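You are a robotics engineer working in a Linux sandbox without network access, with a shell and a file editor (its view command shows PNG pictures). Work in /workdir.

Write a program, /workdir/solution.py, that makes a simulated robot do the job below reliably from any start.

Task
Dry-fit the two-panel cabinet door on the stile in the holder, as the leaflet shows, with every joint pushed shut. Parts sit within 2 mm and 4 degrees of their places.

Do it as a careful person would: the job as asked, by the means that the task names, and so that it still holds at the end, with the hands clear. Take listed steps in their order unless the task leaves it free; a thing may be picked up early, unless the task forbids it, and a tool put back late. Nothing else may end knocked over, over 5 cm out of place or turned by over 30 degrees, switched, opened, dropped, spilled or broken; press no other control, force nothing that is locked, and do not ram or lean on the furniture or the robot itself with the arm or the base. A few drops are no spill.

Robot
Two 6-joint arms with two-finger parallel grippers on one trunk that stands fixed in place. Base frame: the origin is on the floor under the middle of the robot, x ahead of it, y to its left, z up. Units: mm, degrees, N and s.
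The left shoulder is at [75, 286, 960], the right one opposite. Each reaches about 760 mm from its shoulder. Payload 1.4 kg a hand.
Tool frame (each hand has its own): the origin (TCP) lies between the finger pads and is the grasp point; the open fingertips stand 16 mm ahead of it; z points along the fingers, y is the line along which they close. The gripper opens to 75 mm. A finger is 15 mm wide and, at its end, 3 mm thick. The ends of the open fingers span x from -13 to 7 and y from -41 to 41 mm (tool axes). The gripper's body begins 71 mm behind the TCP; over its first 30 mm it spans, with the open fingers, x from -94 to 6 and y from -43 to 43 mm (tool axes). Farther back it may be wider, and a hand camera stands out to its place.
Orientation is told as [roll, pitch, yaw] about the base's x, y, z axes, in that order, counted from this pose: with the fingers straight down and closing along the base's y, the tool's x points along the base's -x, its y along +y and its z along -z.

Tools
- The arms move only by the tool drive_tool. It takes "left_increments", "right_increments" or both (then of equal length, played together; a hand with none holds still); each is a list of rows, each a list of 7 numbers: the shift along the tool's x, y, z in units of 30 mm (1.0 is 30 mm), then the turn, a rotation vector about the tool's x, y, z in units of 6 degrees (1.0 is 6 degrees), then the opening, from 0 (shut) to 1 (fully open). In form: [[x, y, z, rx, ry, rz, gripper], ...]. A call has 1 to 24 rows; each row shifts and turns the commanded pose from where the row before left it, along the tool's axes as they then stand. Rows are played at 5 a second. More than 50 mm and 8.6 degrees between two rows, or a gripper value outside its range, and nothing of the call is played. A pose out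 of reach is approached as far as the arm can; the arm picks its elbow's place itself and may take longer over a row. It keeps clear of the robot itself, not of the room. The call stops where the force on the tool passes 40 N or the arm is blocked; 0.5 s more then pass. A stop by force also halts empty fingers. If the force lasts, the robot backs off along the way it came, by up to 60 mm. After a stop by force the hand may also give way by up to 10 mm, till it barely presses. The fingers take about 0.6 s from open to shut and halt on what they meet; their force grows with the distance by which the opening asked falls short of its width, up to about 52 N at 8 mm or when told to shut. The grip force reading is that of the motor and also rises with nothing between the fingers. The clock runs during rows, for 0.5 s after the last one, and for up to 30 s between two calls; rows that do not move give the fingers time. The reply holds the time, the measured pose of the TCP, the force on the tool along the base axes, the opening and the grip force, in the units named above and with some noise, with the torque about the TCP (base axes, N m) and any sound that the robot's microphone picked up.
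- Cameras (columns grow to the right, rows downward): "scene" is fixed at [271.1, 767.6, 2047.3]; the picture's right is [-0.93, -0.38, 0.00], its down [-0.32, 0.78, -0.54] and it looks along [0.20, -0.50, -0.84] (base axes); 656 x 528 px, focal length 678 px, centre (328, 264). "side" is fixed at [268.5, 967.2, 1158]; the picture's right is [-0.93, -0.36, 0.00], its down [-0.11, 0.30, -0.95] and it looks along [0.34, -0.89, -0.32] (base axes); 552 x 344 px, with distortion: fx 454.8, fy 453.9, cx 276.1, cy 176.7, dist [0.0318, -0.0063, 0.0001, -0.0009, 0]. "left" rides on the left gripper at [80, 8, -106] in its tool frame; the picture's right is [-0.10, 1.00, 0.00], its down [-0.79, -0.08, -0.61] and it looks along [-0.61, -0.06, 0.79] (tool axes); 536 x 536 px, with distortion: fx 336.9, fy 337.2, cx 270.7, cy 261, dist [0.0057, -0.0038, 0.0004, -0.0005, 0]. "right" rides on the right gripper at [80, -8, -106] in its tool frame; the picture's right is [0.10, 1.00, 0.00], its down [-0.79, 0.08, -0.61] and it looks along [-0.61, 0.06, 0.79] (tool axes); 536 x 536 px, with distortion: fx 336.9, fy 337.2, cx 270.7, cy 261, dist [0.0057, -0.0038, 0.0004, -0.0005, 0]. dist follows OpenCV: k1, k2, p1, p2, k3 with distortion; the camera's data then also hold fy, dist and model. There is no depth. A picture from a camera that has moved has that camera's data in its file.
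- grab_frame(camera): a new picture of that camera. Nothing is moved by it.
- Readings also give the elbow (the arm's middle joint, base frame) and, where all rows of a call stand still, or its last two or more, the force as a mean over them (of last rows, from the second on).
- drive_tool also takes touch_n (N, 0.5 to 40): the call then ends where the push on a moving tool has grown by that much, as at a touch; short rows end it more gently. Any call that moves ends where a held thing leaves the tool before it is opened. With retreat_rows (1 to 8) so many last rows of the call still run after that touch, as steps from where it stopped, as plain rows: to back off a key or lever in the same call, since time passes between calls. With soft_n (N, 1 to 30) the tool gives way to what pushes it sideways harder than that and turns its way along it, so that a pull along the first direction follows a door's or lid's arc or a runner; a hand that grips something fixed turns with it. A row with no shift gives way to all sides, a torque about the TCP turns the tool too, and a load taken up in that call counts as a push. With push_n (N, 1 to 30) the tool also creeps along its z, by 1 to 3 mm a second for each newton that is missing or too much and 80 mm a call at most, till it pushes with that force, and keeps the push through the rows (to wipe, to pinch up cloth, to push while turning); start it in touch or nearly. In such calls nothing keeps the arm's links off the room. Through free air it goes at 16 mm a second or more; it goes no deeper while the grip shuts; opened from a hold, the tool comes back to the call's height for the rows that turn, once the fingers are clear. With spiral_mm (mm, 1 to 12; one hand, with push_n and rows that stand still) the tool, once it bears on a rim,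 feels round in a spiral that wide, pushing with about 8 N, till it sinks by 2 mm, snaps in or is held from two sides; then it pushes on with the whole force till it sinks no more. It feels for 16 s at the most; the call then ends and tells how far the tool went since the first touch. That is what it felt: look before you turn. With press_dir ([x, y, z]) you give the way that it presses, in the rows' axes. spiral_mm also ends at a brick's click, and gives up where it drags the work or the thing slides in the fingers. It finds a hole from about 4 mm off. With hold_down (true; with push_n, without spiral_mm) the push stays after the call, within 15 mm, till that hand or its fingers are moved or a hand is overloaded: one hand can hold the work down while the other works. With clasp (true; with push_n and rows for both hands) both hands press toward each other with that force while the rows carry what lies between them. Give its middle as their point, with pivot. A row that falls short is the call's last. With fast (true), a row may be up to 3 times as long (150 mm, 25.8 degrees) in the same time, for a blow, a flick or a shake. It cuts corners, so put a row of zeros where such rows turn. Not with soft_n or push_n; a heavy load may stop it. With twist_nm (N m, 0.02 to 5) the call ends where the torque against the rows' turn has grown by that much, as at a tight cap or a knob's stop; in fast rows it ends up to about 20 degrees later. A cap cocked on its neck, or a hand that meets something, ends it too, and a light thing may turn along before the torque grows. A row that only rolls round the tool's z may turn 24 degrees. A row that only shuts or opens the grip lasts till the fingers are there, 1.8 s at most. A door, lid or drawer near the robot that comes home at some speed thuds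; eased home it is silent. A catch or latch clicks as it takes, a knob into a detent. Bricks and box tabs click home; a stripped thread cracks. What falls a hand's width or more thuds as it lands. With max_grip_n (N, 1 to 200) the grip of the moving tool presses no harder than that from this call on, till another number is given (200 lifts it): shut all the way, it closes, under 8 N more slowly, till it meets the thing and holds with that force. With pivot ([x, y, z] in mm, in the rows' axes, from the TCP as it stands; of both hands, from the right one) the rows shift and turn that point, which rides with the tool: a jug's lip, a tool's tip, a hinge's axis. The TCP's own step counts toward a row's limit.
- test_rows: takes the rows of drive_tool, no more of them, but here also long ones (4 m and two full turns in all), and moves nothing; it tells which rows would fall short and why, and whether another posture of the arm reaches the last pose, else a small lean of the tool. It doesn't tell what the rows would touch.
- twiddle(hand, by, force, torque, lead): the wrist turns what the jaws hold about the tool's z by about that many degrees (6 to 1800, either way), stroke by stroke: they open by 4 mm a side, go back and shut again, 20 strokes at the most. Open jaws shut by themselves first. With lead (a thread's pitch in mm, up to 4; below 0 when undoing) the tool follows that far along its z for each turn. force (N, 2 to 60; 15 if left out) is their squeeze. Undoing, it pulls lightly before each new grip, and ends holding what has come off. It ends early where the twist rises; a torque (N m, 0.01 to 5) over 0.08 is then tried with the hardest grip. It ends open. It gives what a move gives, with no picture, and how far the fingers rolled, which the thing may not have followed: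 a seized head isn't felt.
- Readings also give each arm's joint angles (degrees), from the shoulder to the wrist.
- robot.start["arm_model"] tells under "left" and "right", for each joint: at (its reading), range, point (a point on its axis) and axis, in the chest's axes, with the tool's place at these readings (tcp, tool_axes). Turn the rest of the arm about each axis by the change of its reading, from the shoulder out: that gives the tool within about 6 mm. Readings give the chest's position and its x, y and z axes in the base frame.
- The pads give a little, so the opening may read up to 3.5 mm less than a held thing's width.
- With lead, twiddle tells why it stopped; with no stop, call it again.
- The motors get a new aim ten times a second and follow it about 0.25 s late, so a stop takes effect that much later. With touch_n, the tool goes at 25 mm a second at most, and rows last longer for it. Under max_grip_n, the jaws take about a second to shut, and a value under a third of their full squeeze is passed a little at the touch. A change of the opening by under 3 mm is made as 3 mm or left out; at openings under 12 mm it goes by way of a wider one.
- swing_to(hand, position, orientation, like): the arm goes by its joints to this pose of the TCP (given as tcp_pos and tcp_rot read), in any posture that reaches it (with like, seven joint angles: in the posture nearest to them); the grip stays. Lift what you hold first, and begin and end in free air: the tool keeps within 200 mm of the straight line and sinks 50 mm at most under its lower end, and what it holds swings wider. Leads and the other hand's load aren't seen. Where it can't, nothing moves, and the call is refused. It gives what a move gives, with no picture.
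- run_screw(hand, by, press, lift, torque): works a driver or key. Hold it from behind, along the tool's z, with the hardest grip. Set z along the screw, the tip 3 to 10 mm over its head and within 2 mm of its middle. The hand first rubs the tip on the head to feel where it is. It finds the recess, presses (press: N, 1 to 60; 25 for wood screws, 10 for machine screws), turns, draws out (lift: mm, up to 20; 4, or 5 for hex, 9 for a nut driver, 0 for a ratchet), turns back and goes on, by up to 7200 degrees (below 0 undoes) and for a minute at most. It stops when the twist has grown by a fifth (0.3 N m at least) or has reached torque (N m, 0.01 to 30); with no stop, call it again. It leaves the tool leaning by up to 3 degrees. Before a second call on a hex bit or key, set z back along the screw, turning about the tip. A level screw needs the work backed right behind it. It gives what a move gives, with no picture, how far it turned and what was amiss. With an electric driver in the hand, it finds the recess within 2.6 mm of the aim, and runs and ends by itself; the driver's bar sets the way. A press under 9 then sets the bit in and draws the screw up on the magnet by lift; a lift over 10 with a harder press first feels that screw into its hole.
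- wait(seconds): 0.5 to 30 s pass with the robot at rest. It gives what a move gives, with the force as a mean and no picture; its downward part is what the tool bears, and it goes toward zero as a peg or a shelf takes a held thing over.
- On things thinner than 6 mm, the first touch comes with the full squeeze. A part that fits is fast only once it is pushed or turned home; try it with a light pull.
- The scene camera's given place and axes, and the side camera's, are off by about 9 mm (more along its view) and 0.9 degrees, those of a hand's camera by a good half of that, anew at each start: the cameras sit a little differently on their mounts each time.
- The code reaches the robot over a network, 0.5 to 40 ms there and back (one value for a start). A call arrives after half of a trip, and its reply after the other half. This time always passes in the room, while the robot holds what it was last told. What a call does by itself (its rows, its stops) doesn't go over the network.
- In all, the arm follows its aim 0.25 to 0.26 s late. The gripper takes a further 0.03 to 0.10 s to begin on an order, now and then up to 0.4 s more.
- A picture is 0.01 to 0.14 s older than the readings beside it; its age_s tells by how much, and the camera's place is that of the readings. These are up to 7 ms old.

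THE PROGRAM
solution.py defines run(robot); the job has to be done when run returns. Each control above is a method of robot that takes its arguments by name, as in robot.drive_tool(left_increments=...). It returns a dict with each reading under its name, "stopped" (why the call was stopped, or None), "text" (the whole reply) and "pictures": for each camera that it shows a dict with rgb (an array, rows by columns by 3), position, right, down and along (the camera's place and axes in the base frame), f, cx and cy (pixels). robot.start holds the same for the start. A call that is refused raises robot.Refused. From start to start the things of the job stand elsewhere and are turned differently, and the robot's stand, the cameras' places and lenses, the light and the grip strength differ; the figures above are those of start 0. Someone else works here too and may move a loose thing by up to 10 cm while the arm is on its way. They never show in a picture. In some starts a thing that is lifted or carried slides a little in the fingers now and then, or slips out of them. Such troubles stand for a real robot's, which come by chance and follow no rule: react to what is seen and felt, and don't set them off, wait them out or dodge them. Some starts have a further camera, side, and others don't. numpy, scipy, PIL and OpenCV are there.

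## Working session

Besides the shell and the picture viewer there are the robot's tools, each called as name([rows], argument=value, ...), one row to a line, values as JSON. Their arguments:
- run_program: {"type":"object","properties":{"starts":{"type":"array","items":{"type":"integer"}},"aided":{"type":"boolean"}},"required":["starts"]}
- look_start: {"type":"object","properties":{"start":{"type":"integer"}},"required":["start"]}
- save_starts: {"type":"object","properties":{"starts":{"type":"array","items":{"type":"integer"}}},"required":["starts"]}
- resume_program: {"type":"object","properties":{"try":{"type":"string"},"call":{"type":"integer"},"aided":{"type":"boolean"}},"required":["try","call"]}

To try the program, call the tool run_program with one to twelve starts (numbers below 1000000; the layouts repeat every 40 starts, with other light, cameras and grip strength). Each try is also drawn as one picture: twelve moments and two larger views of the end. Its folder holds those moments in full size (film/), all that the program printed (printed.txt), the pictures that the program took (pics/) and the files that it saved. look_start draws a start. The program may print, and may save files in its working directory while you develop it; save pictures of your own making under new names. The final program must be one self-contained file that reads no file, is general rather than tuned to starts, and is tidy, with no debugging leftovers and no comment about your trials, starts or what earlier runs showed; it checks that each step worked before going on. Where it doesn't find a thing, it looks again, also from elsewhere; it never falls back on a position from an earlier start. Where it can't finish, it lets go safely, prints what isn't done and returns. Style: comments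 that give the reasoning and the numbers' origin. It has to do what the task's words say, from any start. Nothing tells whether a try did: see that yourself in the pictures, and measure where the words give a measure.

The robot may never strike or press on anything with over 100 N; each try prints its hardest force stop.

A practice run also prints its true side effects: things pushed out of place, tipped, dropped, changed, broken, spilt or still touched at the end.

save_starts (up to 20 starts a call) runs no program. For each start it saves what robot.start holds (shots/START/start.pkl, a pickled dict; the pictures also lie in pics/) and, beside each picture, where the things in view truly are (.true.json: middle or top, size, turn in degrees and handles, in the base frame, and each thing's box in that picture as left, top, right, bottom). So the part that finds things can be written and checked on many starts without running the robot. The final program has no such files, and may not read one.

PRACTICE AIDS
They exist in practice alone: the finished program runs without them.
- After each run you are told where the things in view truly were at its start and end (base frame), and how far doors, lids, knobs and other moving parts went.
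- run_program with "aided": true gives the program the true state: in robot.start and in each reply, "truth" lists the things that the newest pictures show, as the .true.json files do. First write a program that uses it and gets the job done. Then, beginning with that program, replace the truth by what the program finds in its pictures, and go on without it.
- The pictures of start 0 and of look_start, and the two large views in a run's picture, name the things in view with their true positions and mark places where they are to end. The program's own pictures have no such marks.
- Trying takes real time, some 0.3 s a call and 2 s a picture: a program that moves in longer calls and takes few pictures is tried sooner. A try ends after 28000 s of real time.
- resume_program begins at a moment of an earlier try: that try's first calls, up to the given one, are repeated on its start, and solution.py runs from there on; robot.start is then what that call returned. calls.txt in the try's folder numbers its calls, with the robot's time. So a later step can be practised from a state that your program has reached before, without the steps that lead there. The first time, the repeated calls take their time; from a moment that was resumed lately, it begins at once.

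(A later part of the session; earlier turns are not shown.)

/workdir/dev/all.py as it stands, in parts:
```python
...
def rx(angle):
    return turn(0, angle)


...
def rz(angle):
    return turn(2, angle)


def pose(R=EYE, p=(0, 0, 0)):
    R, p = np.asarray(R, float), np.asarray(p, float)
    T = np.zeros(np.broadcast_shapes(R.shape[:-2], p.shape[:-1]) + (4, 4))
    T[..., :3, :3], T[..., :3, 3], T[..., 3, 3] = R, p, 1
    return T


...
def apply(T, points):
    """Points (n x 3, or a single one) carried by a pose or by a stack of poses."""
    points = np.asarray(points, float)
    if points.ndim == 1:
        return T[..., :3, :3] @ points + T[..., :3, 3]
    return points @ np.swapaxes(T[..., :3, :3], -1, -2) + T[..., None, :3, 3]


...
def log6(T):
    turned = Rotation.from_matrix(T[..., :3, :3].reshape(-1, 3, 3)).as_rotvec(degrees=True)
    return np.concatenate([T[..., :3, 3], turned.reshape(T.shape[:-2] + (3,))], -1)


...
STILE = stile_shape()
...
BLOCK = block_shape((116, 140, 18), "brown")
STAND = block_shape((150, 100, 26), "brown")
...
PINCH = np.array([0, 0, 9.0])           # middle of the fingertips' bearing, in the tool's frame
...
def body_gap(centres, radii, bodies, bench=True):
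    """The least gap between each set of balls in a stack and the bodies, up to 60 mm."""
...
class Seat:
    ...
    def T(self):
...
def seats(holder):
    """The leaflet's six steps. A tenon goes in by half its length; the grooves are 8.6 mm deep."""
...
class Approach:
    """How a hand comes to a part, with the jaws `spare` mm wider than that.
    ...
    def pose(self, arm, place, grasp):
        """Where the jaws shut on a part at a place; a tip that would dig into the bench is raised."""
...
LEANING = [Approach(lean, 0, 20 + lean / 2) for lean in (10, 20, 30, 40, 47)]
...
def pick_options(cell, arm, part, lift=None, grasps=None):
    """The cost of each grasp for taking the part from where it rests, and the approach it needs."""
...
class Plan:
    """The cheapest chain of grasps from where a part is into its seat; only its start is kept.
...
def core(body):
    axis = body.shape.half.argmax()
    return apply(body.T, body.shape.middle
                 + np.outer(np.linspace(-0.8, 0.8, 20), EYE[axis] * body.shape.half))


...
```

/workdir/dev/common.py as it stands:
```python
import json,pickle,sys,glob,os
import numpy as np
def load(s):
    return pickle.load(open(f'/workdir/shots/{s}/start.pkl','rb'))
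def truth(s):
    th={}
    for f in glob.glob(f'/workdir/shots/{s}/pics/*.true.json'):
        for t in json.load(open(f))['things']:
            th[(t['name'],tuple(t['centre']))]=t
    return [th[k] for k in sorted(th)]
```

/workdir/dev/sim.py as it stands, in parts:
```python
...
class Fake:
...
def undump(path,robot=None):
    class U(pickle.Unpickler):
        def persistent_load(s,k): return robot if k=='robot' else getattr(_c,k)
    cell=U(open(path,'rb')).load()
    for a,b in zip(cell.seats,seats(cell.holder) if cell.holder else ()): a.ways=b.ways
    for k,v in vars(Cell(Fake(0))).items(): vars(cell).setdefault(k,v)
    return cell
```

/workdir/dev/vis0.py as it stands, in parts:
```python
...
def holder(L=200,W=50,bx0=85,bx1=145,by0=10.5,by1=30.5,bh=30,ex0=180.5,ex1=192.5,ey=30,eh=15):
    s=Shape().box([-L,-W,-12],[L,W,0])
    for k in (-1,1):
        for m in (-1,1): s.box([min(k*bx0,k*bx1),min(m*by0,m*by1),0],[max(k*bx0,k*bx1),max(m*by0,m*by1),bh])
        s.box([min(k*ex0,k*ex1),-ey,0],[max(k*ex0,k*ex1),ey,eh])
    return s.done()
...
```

```bash
cd /workdir; ./trc 1014 | awk -F'[][]' '$2>=1214 && $2<=1352' | grep -v "look\|   ev" | cut -c1-150; ./trc 1014 | awk -F'[][]' '$2>=330 && $2<=720' | grep  "SETB\|plan\|=====\|False\|lifted\|clamped" | cut -c1-170
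```

```text
[1214] seated upper right tenon [0.1 -0. -0.3 0.1 0. -0.5] [-0.4] []
[1214] true -0.4129860841995896 []
[1214] ===== upper stile
[1220] show L256
[1220] rake 2.3 right 40 [799.4 -204.5 762.8 0.4 -0.2 -104.5] [759.4 -377.1 771.4 84.2 92.7 20.3] []
[1231] hooked [-0. -0.5 -1.3] [-3.1 0.4 0.3] []
[1232] raked [1.3 -0.7 -0.7] [3.2 -1.1 -0.6]
[1236] find stile 0.91 [777.5 -199.9 762.9 -0.1 -0. -111.4]
[1239] ev 231 margin 152.4 [180. 10. 22.5]
[1239] examine stile right share 0.99/393 like 0.98 [776. -201.6 762.7 0.1 -0.4 -111.5]
[1239] show L260
[1239] groove stile 1 27 [155.7 148.8 83.4 67.2 92.3] 0.44
[1239] show L261
[1239] rake 0.5 right 0 [776. -201.6 762.7 0.1 -0.4 -111.5] [738.6 -358.9 786.5 111.2 75.7 35.3] []
[1248] hooked [0.2 0.3 -0.8] [-4.8 0.6 1.3] []
[1249] raked [2.4 0.6 -0.8] [3.1 -1.3 -0.2]
[1253] find stile 0.85 [746.9 -188.8 763.3 -0. -0. -121.3]
[1256] ev 194 margin 137.4 [180. 10. 22.5]
[1256] examine stile right share 0.98/331 like 0.98 [745. -191.3 763.1 0. -0.3 -121.5]
[1256] show L265
[1256] groove stile 1 29 [162.5 157. 82.7 65.4 87.6] 0.41
[1256] show L266
[1256] rake 0.1 right 0 [745. -191.3 763.1 0. -0.3 -121.5] [679.2 -346. 788. 25.6 135. 18.3] []
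[1264] hooked [-0.2 -0.6 -1.] [-3.8 0.9 0.5] []
[1265] raked [9.4 -6.1 6.5] [3.7 -2.2 0.4]
[1269] still stand 0.48 1.0
[1269] find stile 0.22 [746.6 -225.4 750.6 45.6 -97.4 -97.4]
[1272] find stile 0.30 [749. -262.3 751.4 48.3 -94.8 -94.8]
[1274] find stile 0.57 [769.9 -241.7 749.1 48.2 -94.8 -94.9]
[1279] ev 18 margin 9.2 [180. 10. 22.5]
[1279] examine stile right share 0.71/61 like 0.00 [766.7 -233.2 744.6 -17.1 32.5 -123.4]
[1279] show L272
[1284] ev 64 margin 36.7 [180. 10. 22.5]
[1284] examine stile left share 0.82/162 like 0.52 [752.7 -227.9 754.9 34. -65.8 -111.2]
[1284] show L274
[1289] ev -31 margin 21.0 [180. 10. 22.5]
[1289] examine stile right share 0.21/177 like 0.34 [750.4 -228.7 747.9 -58.9 114.7 -77.8]
[1289] show L276
[1292] ev -1 margin 3.9 [180. 10. 22.5]
[1292] examine stile right share 0.39/162 like 0.00 [753.5 -230.4 747.7 -49.9 97.5 -93.1]
[1292] show L278
[1295] still stand 0.47 1.0
[1295] find stile 0.21 [359.5 -287. 762.7 -0. 0. -89.7]
[1298] find stile 0.33 [701.5 -265.2 749.4 48.7 -94.5 -94.6]
[1300] find stile 0.47 [686.6 -353.3 749.5 48.4 -94.6 -94.7]
[1302] find stile 0.44 [678. 674.4 762.4 0. -0. 179.9]
[1304] find stile 0.20 [700.5 -254.4 749.4 56.8 -85.9 -85.9]
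[1308] find stile 0.27 [722.4 -535. 762.8 -0. -0. -179.6]
[1310] find stile 0.10 [641.1 86.1 949.5 126.9 -126.7 -0.7]
[1312] ev 12 margin 30.2 [180. 10. 22.5]
[1312] examine stile right share 0.43/389 like 0.22 [648.8 -321.6 758.3 26.9 -42. -116.3]
[1312] show L286
[1317] ev -6 margin 2.1 [180. 10. 22.5]
[1317] examine stile left share 0.36/195 like 0.39 [664.1 -347.2 744.7 -12.4 24.7 -123.6]
[1317] show L288
[1321] ev -37 margin 29.6 [180. 10. 22.5]
[1321] examine stile right share 0.00/98 like 0.00 [683.1 -343.5 749.5 -33.2 64.7 -112.]
[1321] show L290
[1323] ev -41 margin 23.2 [180. 10. 22.5]
[1323] examine stile right share 0.01/111 like 0.00 [680.2 -343. 749.7 49.7 -93.7 -93.2]
[1323] show L292
[1326] still stand 0.47 2.0
[1326] find stile 0.21 [359.6 -287.1 762.7 -0. 0. -89.7]
[1329] find stile 0.19 [749.1 -262.5 751.3 48.3 -94.8 -94.8]
[1331] find stile 0.44 [769.3 -241.4 749.1 48.3 -94.7 -94.8]
[1333] find stile 0.44 [627.4 674.5 762.5 0. -0. 0.1]
[1335] find stile 0.22 [660.1 -129.6 773.7 0. 0. -104.1]
[1339] find stile 0.26 [759.8 -533.8 762.8 -0. -0. -179.5]
[1341] find stile 0.12 [641.1 85.9 949.5 126.9 -126.7 -0.7]
[1345] ev 53 margin 37.9 [180. 10. 22.5]
[1345] examine stile left share 0.56/363 like 0.87 [628.9 695.5 756.3 -4.7 -0.1 -0.1]
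[1345] show L300
[1349] ev -72 margin 5.8 [180. 10. 22.5]
[1349] examine stile left share 0.02/203 like 0.00 [624.3 676. 762. -174.7 -4.2 1.1]
[1349] show L302
[1351] ev -64 margin 2.0 [180. 10. 22.5]
[1351] examine stile left share 0.02/181 like 0.00 [628.9 673. 762.4 178. -0.3 -0.2]
[1351] show L304
[1351] show L305
[1351] PRINT setback: not found: stile
[1351] SETBACK not found: stile
[353] ===== left rail
[359] plan 0.8 left [0. 11. -44. 69.3 -69.3 69.3] {'lean': 0, 'slant': 0, 'spare': 20, 'cost': 0.0} (np.float64(-0.0), 0)
[362] look L087 ['left'] False sup 0.48/138 | rail 0.12/69 [0. 0. 0. 0. 0. 0.] cam 0.0/0.0 0.9s
[362] SETBACK the rail is not where it should be
[365] ===== left rail
[369] plan 1.1 left [0. 11. -44. 69.3 -69.3 69.3] {'lean': 0, 'slant': 0, 'spare': 20, 'cost': 0.0} (np.float64(-0.0), 0)
[377] clamped 44.4 [-0.5 0. 2.2 0. -0.1 -0.]
[379] lifted True [468.3 238.6 784.2] [0.3 -1. -0.] [-1. -0.3 0.] []
[379] plan 0.5 left [0.1 8.1 -44. 68.9 -69.6 69.4] None (np.float64(-0.0), 0)
[401] ===== middle rail
[406] plan 1.1 left [0. 11. -0. 69.3 -69.3 69.3] {'lean': 0, 'slant': 0, 'spare': 20, 'cost': 0.0} (np.float64(-0.0), 0)
[414] clamped 55.5 [0.9 0. 2.9 -0. 0.1 0.]
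[416] lifted True [510. 416. 784.9] [-0.1 -1. -0.] [-1. 0.1 0.] []
[416] plan 0.5 left [0.1 7.7 0.9 69.1 -69.1 69.2] None (np.float64(-0.0), 0)
[455] ===== right rail
[461] plan 3.4 left [0. 7.8 51.8 100.8 -100.8 41.8] {'lean': 0, 'slant': 0, 'spare': 20, 'cost': 0.0} None
[470] clamped 44.4 [-0.2 0. 0.8 0. -0.1 -0.]
[472] lifted True [616.7 562.8 781.1] [-0.4 -0.9 0.] [-0.9 0.4 0.] []
[472] plan 2.7 left [0.1 6.7 50.7 100.9 -101.1 41.5] None None
[486] plan 1.6 right [-0. 6.1 -52.9 22.9 22.9 -87.9] None None
[499] plan 0.5 left [0.2 9.2 24.6 79.8 80.1 -61.6] None (np.float64(-0.0), 0)
[521] look L125 ['left', 'right'] False sup 0.66/295 | rail 0.74/131 [0. 0. 0. 0. 0. 0.] | stile 0.43/62 [0. 0. 0. 0. 0. 0.] | rail 0.25/7 [0. 0. 0. 0. 0. 0.] | rail 0.41
[521] SETBACK the rail is not where it should be
[528] ===== right rail
[533] plan 0.5 left [0. 9.3 24.6 79.6 80.1 -61.5] None (np.float64(-0.0), 0)
[559] look L132 ['left', 'right'] False sup 0.66/292 | rail 0.73/129 [0. 0. 0. 0. 0. 0.] | stile 0.42/62 [0. 0. 0. 0. 0. 0.] | rail 0.36/7 [0. 0. 0. 0. 0. 0.] | rail 0.39
[559] SETBACK the rail is not where it should be
[566] ===== right rail
[571] plan 1.0 left [0. 9.3 24.6 79.6 80.3 -61.4] None (np.float64(-0.0), 0)
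[631] look L145 ['left', 'right'] False sup 0.66/295 | rail 0.72/130 [0. 0. 0. 0. 0. 0.] | stile 0.44/63 [0. 0. 0. 0. 0. 0.] | rail 0.26/7 [0. 0. 0. 0. 0. 0.] | rail 0.42
[631] SETBACK the rail is not where it should be
[638] ===== right rail
[643] plan 1.5 left [0.1 9.4 24.5 79.8 80.2 -61.5] None (np.float64(-0.0), 0)
[670] look L152 ['left', 'right'] False sup 0.67/283 | rail 0.72/126 [0. 0. 0. 0. 0. 0.] | stile 0.43/57 [0. 0. 0. 0. 0. 0.] | rail 0.50/6 [0. 0. 0. 0. 0. 0.] | rail 0.37
[670] SETBACK the rail is not where it should be
[677] ===== right rail
[682] plan 2.0 left [-0. 9.4 24.5 79.4 80.6 -61.1] None (np.float64(-0.0), 0)
```

```bash
cd /workdir; ./mo 1014 266 272 274 305 -s 0.62; ls runs/054_start1014/*.pkl | tail -8; grep -n "grab_frame" runs/054_start1014/calls.txt | awk '$1+0<=1276' | wc -l; ./trc 1014 | awk -F'[][]' '$2>=1256 && $2<=1276' | cut -c1-180
```

```text
runs/054_start1014/state0839.pkl
runs/054_start1014/state0983.pkl
runs/054_start1014/state1046.pkl
runs/054_start1014/state1105.pkl
runs/054_start1014/state1168.pkl
runs/054_start1014/state1214.pkl
runs/054_start1014/state1355.pkl
runs/054_start1014/state1448.pkl
419
[1256] look L264 ['right'] True sup 0.81/347 cam 1.0/0.1 0.1s
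[1256] ev 194 margin 137.4 [180. 10. 22.5]
[1256] examine stile right share 0.98/331 like 0.98 [745. -191.3 763.1 0. -0.3 -121.5]
[1256] show L265
[1256] groove stile 1 29 [162.5 157. 82.7 65.4 87.6] 0.41
[1256] show L266
[1256] rake 0.1 right 0 [745. -191.3 763.1 0. -0.3 -121.5] [679.2 -346. 788. 25.6 135. 18.3] []
[1260] look L267 ['right'] True sup 0.97/206 | stile 0.97/206 [0.4 -1.8 0. -0. -0.1 -0.1] cam 0.2/0.1 0.7s
[1262] look L268 ['right'] True sup 0.98/170 | stile 0.98/170 [-0.2 2.3 0. -0.1 -0. 0.] cam 0.7/0.2 0.6s
[1264] hooked [-0.2 -0.6 -1.] [-3.8 0.9 0.5] []
[1265] raked [9.4 -6.1 6.5] [3.7 -2.2 0.4]
[1269] still stand 0.48 1.0
[1269] find stile 0.22 [746.6 -225.4 750.6 45.6 -97.4 -97.4]
[1272] look L269 ['left'] True sup 0.74/666 cam 1.2/0.2 0.3s
[1272] find stile 0.30 [749. -262.3 751.4 48.3 -94.8 -94.8]
[1274] look L270 ['left'] True sup 0.75/643 cam 0.6/0.1 0.2s
[1274] find stile 0.57 [769.9 -241.7 749.1 48.2 -94.8 -94.9]
```

View /workdir/dev/m.png

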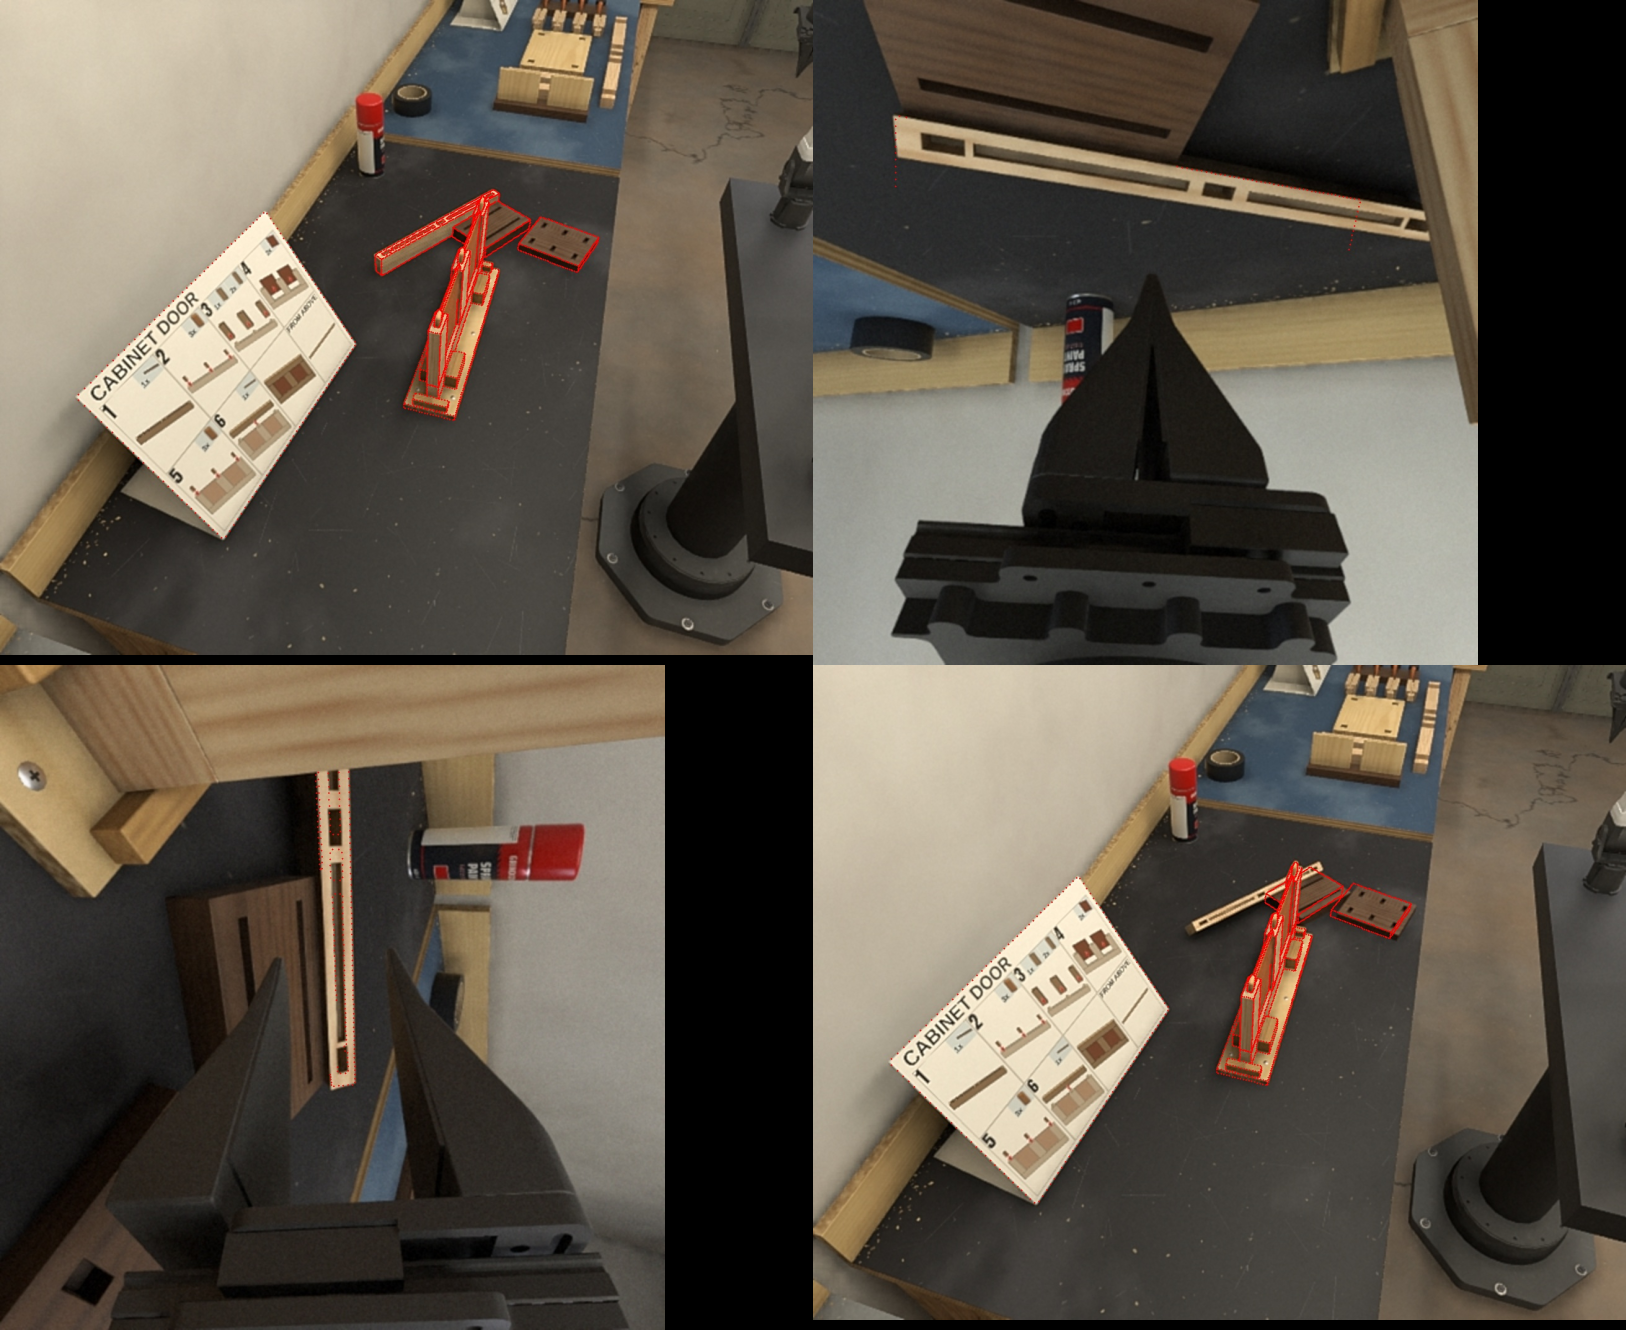

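```bash
cd /workdir/dev; cat > t64.py <<'E'
from sim import *
import core
core.say=lambda *a: None
cell=undump('/workdir/runs/054_start1014/state1214.pkl',Fake(0))
part=[b for b in cell.bodies if b.shape is STILE and b not in cell.door][0]
stand=[b for b in cell.bodies if b.shape is STAND][0]
print('stand',log6(stand.T).round(),'home',log6(cell.displaced[stand]).round(), 'holder',log6(cell.holder.T).round())
for a in cell.arms: a.local=np.eye(4)
for p in ([799.4,-204.5,762.8,0,0,-104.5],[776,-201.6,762.7,0,0,-111.5],[760,-196,763,0,0,-116.5],[745,-191.3,763.1,0,0,-121.5],[738,-187,763.1,0,0,-124.5]):
    part.T=pose(rz(p[5]),p[:3])
    c,ap=pick_options(cell,cell.right,part); i=c.argmin()
    print(p,'room %.0f'%body_gap(apply(part.T,part.kind.balls),part.kind.radii,[stand],bench=False),np.sort(c)[:4].round(2),log6(part.kind.grasps.T[i]).round(),ap[i] and vars(ap[i]))
    if np.isfinite(c.min()):
        pl=Plan(cell,part,cell.seats[-1]); print('   plan',pl.cost,pl.arm.name,log6(pl.grasp.T).round(),vars(pl.approach),pl.way is None)
E
python3 t64.py; cd ..; ./trc 1025 | awk -F'[][]' '$2>=56 && $2<=150' | grep "rake\|examine\|plan\|clamped\|lifted" | cut -c1-170;  for s in 1001 1006 1034 1038; do ./trc $s | awk -F'[][]' '$2>=56 && $2<=110' | grep "plan\|clamped\|lifted" | head -3| cut -c1-170; done
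```

```text
stand [ 639. -246.  754.   -0.   -0. -120.] home [ 648. -226.  753.    0.   -0.  -82.] holder [639.  86. 774.   0.   0. -90.]
[799.4, -204.5, 762.8, 0, 0, -104.5] room 60 [inf inf inf inf] [ -7.   0.  20.   0. 150.  -0.] None
[776, -201.6, 762.7, 0, 0, -111.5] room 41 [3.7 3.7 3.8 4. ] [ 70.   0.  18. 166.   0. -69.] {'lean': 40, 'slant': 0, 'spare': 40.0, 'cost': 2.5600000000000005}
   plan 7.305836188615306 right [  64.    0.   22.   -0. -165.   -0.] {'lean': 40, 'slant': 0, 'spare': 40.0, 'cost': 2.5600000000000005} True
[760, -196, 763, 0, 0, -116.5] room 21 [inf inf inf inf] [ -7.   0.  20.   0. 150.  -0.] None
[745, -191.3, 763.1, 0, 0, -121.5] room -0 [inf inf inf inf] [ -7.   0.  20.   0. 150.  -0.] None
[738, -187, 763.1, 0, 0, -124.5] room -17 [3.5 inf inf inf] [   7.   -0.   20. -174.    0.   47.] {'lean': 40, 'slant': 0, 'spare': 40.0, 'cost': 2.5600000000000005}
   plan 7.155147719300377 right [   7.   -0.   20. -174.    0.   47.] {'lean': 40, 'slant': 0, 'spare': 40.0, 'cost': 2.5600000000000005} True
[56] examine rail left share 0.91/227 like 1.00 [525.5 529.3 750.6 72.9 -63.7 -64.7]
[60] examine rail left share 0.92/227 like 1.00 [526.2 527.5 750.8 73.2 -63.8 -65.3]
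[60] rake 0.3 left 0 [673.5 192.6 750.8 -67.7 71. -71.7] [720. 350.5 763.5 103.6 98.6 39.9] []
[70] raked [7.3 1.3 8.4] [3.1 -0.7 0.2]
[77] examine stile left share 0.97/208 like 0.97 [669.6 193.4 750.5 -72.7 63.3 -63.7]
[77] rake 0.1 left 0 [669.6 193.4 750.5 -72.7 63.3 -63.7] [683.9 356.8 764.4 100. 114.5 37.2] []
[87] raked [7.8 2.6 9.9] [2.6 0.8 1.2]
[94] examine stile left share 0.99/217 like 1.00 [679.5 197.2 750.6 -76.6 55.8 -55.9]
[94] rake -0.1 left 0 [679.5 197.2 750.6 -76.6 55.8 -55.9] [663.5 360.1 765.5 -126.7 92.2 -22.1] []
[102] raked [12.7 7.3 9.9] [2.9 1.8 -0.1]
[109] examine stile left share 0.96/208 like 0.86 [700.1 211. 750.4 -82.9 40. -40.1]
[109] rake -0.1 left 0 [700.1 211. 750.4 -82.9 40. -40.1] [627.4 359.3 761.6 -135.9 97.6 -12.9] []
[120] raked [14.7 16. 11.3] [2.7 2.8 1.7]
[127] examine stile left share 0.98/196 like 0.91 [713.9 229.9 750.8 -87. 25.8 -26.3]
[127] plan 5.3 left [-65.5 -9.5 -0. 29.6 110.4 110.4] {'lean': 13, 'slant': 0, 'spare': 11.0, 'cost': 1.1704} None
[136] clamped 45.2 [-4.8 0. -5.8 0. -0.4 0.]
[138] lifted True [712.2 233.2 791.] [0.8 -0.6 -0.] [0.5 0.8 0.2] []
[138] plan 3.0 left [-64.3 -16.5 0.1 28.9 109.7 110.4] None None
[59] plan 4.5 right [67. 0. 20.1 -0. -150. -0.] {'lean': 30, 'slant': 0, 'spare': 35.0, 'cost': 1.44} (np.float64(8.0), 23)
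[68] clamped 19.6 [2.4 0. 0.2 0. 0.7 0.]
[70] lifted True [687.1 -55.3 808.7] [-0. -1. 0.] [-0.5 0. 0.9] []
[60] plan 5.7 left [28.4 0. 21.5 0. 165. 0.] {'lean': 40, 'slant': 0, 'spare': 40.0, 'cost': 2.5600000000000005} None
[70] clamped 19.1 [-3.5 0. -7.3 -0. -0.1 0.]
[72] lifted True [709.6 150.8 797.] [-0.1 -1. -0.] [-0.6 0. 0.8] []
[69] plan 4.9 left [-67.8 -7.8 -0. 41.8 100.8 100.8] {'lean': 13, 'slant': 8, 'spare': 20.0, 'cost': 1.4304000000000001} None
[79] clamped 44.8 [-9. 0. -7.9 0. 0.5 0.]
[81] lifted True [634.1 21.7 784.2] [0. -1. -0.1] [1. 0. 0.2] []
[68] plan 2.9 left [-69.9 0. 17.9 0. 135. -0.] {'lean': 10, 'slant': 0, 'spare': 25.0, 'cost': 0.16000000000000003} None
[77] clamped 19.7 [0.7 -0. 0.8 0. -0.3 -0.]
[79] lifted True [707. 247.9 806.4] [0.5 -0.9 -0.] [-0.1 -0.1 1.] []
```

```bash
cd /workdir/dev; cat > t64.py <<'E'
from sim import *
import core
core.say=lambda *a: None
cell=undump('/workdir/runs/054_start1014/state1214.pkl',Fake(0))
part=[b for b in cell.bodies if b.shape is STILE and b not in cell.door][0]
stand=[b for b in cell.bodies if b.shape is STAND][0]
for b in cell.bodies:
    if b.shape in (BLOCK,STAND): print(b.name,log6(b.T).round(),b.shape.half)
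for a in cell.arms: a.local=np.eye(4)
P=np.array([[799.4,-204.5,-104.5],[776,-201.6,-111.5],[745,-191.3,-121.5],[720,-178,-131.5]])
def cost():
    c,ap=pick_options(cell,cell.right,part); i=c.argmin()
    return '%.1f'%c[i]+(' x%d l%d s%d sp%d'%(apply(part.kind.grasps.T[i],PINCH)[0],ap[i].lean,ap[i].slant,ap[i].spare) if ap[i] else ' '*15)
L=list(core.LEANING)
for s in np.arange(.5,2.6,.2):
    p=[np.interp(s,range(4),c) for c in P.T]
    part.T=pose(rz(p[2]),(*p[:2],763))
    out=[cost()]
    core.LEANING+= [Approach(l,sl,l/2+5+abs(sl)/2) for l in (30,40,47) for sl in (0,-10,10)]; out.append(cost()); del core.LEANING[len(L):]
    cell.bodies.remove(stand); out.append(cost()); cell.bodies.append(stand)
    print(np.round(p),'room %.0f'%body_gap(apply(part.T,part.kind.balls),part.kind.radii,[stand],bench=False),out)
stand.T=pose(rz(-126),(621,-231,753))
for tilt in (25,35,45):
    part.T=pose(rz(-126)@rx(tilt),(734,-186,764)); print(tilt,part.T[:3,2].round(2),cost())
E
python3 t64.py
```

```text
block [ 486. -240.  750.   -0.    0. -106.] [58. 70.  9.]
stand [ 639. -246.  754.   -0.   -0. -120.] [75. 50. 13.]
[ 788. -203. -108.] room 53 ['4.6 x63 l47 s0 sp43', '4.6 x63 l47 s0 sp43', '4.6 x63 l47 s0 sp43']
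[ 783. -202. -109.] room 48 ['3.5 x63 l40 s0 sp40', '3.5 x63 l40 s0 sp40', '3.5 x63 l40 s0 sp40']
[ 778. -202. -111.] room 43 ['3.6 x63 l40 s0 sp40', '3.6 x63 l40 s0 sp40', '3.3 x63 l40 s0 sp40']
[ 773. -201. -112.] room 37 ['3.7 x63 l30 s-8 sp39', '3.5 x63 l40 s0 sp25', '3.1 x63 l40 s0 sp40']
[ 767. -199. -114.] room 29 ['2.7 x63 l30 s0 sp35', '2.7 x63 l30 s0 sp35', '2.4 x63 l30 s0 sp35']
[ 760. -196. -116.] room 22 ['inf               ', '2.4 x63 l30 s0 sp20', '2.1 x63 l30 s0 sp35']
[ 754. -194. -118.] room 14 ['inf               ', '2.8 x61 l30 s0 sp20', '1.9 x63 l30 s0 sp35']
[ 748. -192. -120.] room 6 ['inf               ', '4.4 x2 l47 s0 sp28', '1.5 x63 l20 s0 sp30']
[ 742. -190. -122.] room -6 ['inf               ', '4.3 x2 l47 s0 sp28', '1.2 x63 l20 s0 sp30']
[ 738. -187. -124.] room -16 ['3.5 x2 l40 s0 sp40', '3.5 x2 l40 s0 sp40', '1.1 x63 l20 s0 sp30']
[ 732. -185. -126.] room -20 ['inf               ', '4.6 x2 l40 s10 sp30', '1.0 x63 l10 s0 sp25']
25 [-0.3  0.2  0.9] 1.9 x2 l13 s8 sp20
35 [-0.5  0.3  0.8] 2.5 x2 l7 s8 sp14
45 [-0.6  0.4  0.7] inf               
```

```bash
cd /workdir; ./trc 1014 | awk -F'[][]' '$2>=499 && $2<=521' | cut -c1-330; ./trc 1000 | awk -F'[][]' '$2>=380 && $2<=445' | cut -c1-100; ./mo 1014 124 125 -s 0.75
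```

```text
[499] look L120 ['left'] True sup 0.75/158 | rail 0.95/73 [-0.1 -0.2 -0.1 0.2 0.4 0.1] cam 0.3/0.1 0.7s
[499] plan 0.5 left [0.2 9.2 24.6 79.8 80.1 -61.6] None (np.float64(-0.0), 0)
[504] look L121 ['left', 'right'] True sup 0.78/323 | rail 0.83/132 [0.1 -0. -0.1 -0.4 0.1 -0.1] | stile 0.80/84 [-0. -0. 0. 0.1 -0. 0.] | rail 0.83/30 [-0. -0.1 0. 0.2 0. -1.] | rail 0.82/44 [0. 0. 0. -0.2 0. 0.] | rail 0.82/74 [0. 0. 0. 0
[504] groove rail -1 24 [88.5 88.1 91.2 87.3 89.9] 0.99
[506] look L122 ['left', 'right'] True sup 0.78/323 | rail 0.82/134 [-0.1 -0. 0.1 -0.5 0.1 -0.1] | stile 0.79/84 [-0. -0. 0. 0. -0. 0.] | rail 0.79/30 [-0. -0.1 0. 0.2 0. -0.9] | rail 0.83/44 [0. 0. 0. -0.2 0. 0.] | rail 0.81/74 [0. 0. 0. 0
[506] line 7 [-0.6 -0.3 9.8 -1.4 -0.3 9.7]
[509] look L123 ['left', 'right'] True sup 0.75/316 | rail 0.76/129 [-0.1 -0.1 0.1 0.2 0.1 0.1] | stile 0.76/86 [-0. -0. 0. 0. -0. 0.] | rail 0.75/23 [-0. -0.1 0. 0.2 0. -0.7] | rail 0.77/53 [-0. 0. 0. -0.2 0. -0.2] | rail 0.76/76 [0. 0. 0.
[509] line 4 [-0. -0.6 3.8 0.6 -0.7 3.8]
[516] look L124 ['left', 'right'] True sup 0.73/305 | rail 0.75/129 [0. -0. -0. -0.1 -0. -0.] | stile 0.69/75 [-0. -0. 0. 0. -0. 0.] | rail 0.67/18 [-0. -0.1 0. 0.2 0. -0.4] | rail 0.68/48 [-0. 0. 0. -0.2 0. -0.1] | rail 0.68/66 [0. 0. 0. 0
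[516] line 4 [-0.1 0.6 -2.9 -0.5 0.6 -2.7]
[517] down [0.2 -0.8 18.1 0.2 -0.8 18.1] [-0.3 -0.2 0.2]
[521] look L125 ['left', 'right'] False sup 0.66/295 | rail 0.74/131 [0. 0. 0. 0. 0. 0.] | stile 0.43/62 [0. 0. 0. 0. 0. 0.] | rail 0.25/7 [0. 0. 0. 0. 0. 0.] | rail 0.41/46 [0. 0. 0. 0. 0. 0.] | rail 0.38/53 [0. 0. 0. 0. 0. 0.] cam 0.0/0.0
[521] PRINT setback: the rail is not where it should be
[521] SETBACK the rail is not where it should be
[382] look L096 ['left', 'right'] True sup 0.87/657 | rail 0.89/280 [0. 0.2 0. -0.7 0.2 0.1] | stile
[382] line 7 [-0.5 1. 8.2 0.5 1. 8.4]
[385] look L097 ['left', 'right'] True sup 0.85/658 | rail 0.86/285 [-0. 0.2 0. -0.9 -0. 0.1] | stil
[385] line 4 [-0.2 -0.3 2.7 0.4 -0.3 2.7]
[386] down [0.7 0.5 19.4 0.7 0.7 19.6] [-0.4 0.2 0.6]
[390] look L098 ['left', 'right'] True sup 0.84/655 | rail 0.84/283 [-0. 0.2 0. -1. -0. 0.1] | stile
[390] entered [3.2 0.3 19.6 3.2 0.4 19.7] [4.9 -3.7 -1.4] []
[393] look L099 ['left', 'right'] True sup 0.85/656 | rail 0.85/287 [0. 0.2 -0. -0.8 -0. 0.1] | stil
[393] line 7 [-0.2 -2.4 -1.8 -0. -2.4 -2.]
[398] look L100 ['left', 'right'] True sup 0.85/657 | rail 0.86/284 [-0. 0.2 0. -0.6 0. 0.1] | stile
[398] line 4 [-0.2 0.3 3.4 0. 0.3 3.4]
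[402] look L101 ['left', 'right'] True sup 0.85/654 | rail 0.86/286 [-0. 0.2 -0. -0.7 0. 0.1] | stil
[402] line 4 [0. 0.2 1. 0.4 0.2 1.1]
[403] down [0.8 -0. 19. 0.8 -0. 19.] [-0.5 0.4 2.5]
[407] look L102 ['left', 'right'] True sup 0.85/644 | rail 0.85/282 [0. 0.2 0. -0.7 -0. 0.1] | stile
[407] entered [2.6 -0.1 19.5 2.6 0.1 19.6] [6.3 -4.3 -1.7] []
[408] new view
[412] look L103 ['left', 'right'] True sup 0.80/822 | rail 0.84/303 [-0. 0.1 0.2 0.4 -0. 0.1] | stil
[412] line 7 [1.4 -1.8 -1.8 0.5 -1.8 -2.1]
[415] look L104 ['left', 'right'] True sup 0.81/816 | rail 0.82/297 [0. 0.1 -0. 0.2 -0. 0.1] | stile
[415] line 4 [-0.4 1.5 1.8 -0.2 1.5 1.8]
[419] look L105 ['left', 'right'] True sup 0.80/816 | rail 0.81/300 [-0. 0.1 -0. 0.2 0. 0.1] | stile
[419] line 4 [-0.1 0.4 0.1 -0.2 0.4 0.1]
[420] down [-0.3 -0.4 17. -0.3 -0.4 16.8] [3.4 -1.9 -2.]
[424] look L106 ['left', 'right'] True sup 0.81/743 | rail 0.85/291 [0. 0.1 0. 0.3 -0.1 0.1] | stile
[424] entered [-0.7 -0.8 4.8 -0.7 -1.4 5.3] [0.1 0.8 -0.1] []
[426] push 16 [-0.7 -0.8 0.2 -0.7 -1.7 0.8] [2. -0.5 0.5] give 11.6
[428] look L107 ['left', 'right'] True sup 0.80/714 | rail 0.80/280 [-0. 0.1 0.1 0.4 -0.6 0.1] | sti
[428] seen [-0.9 0.3 0.3 -1. -0.7 0.8] [-0.1 -0. -0.1 -0.1 0.6 0.] []
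[433] look L108 ['left', 'right'] True sup 0.83/832 | rail 0.87/320 [-0.1 -0.1 -0.3 -0.5 0.3 -0.3] |
[433] seated middle rail [-0.1 0.5 0.1 -0.1 -0.8 0.3] [] []
[433] true 0.21981861104782752 []
[433] ===== right rail
[439] show L109
[439] plan 3.0 left [0. 10.6 -19.2 80.2 -80.2 61.5] {'lean': 0, 'slant': 0, 'spare': 20, 'cost': 0.0
[443] look L110 ['left'] False sup 0.57/254 | rail 0.12/91 [0. 0. 0. 0. 0. 0.] cam 0.0/0.0 1.7s
[443] PRINT setback: the rail is not where it should be
[443] SETBACK the rail is not where it should be
```

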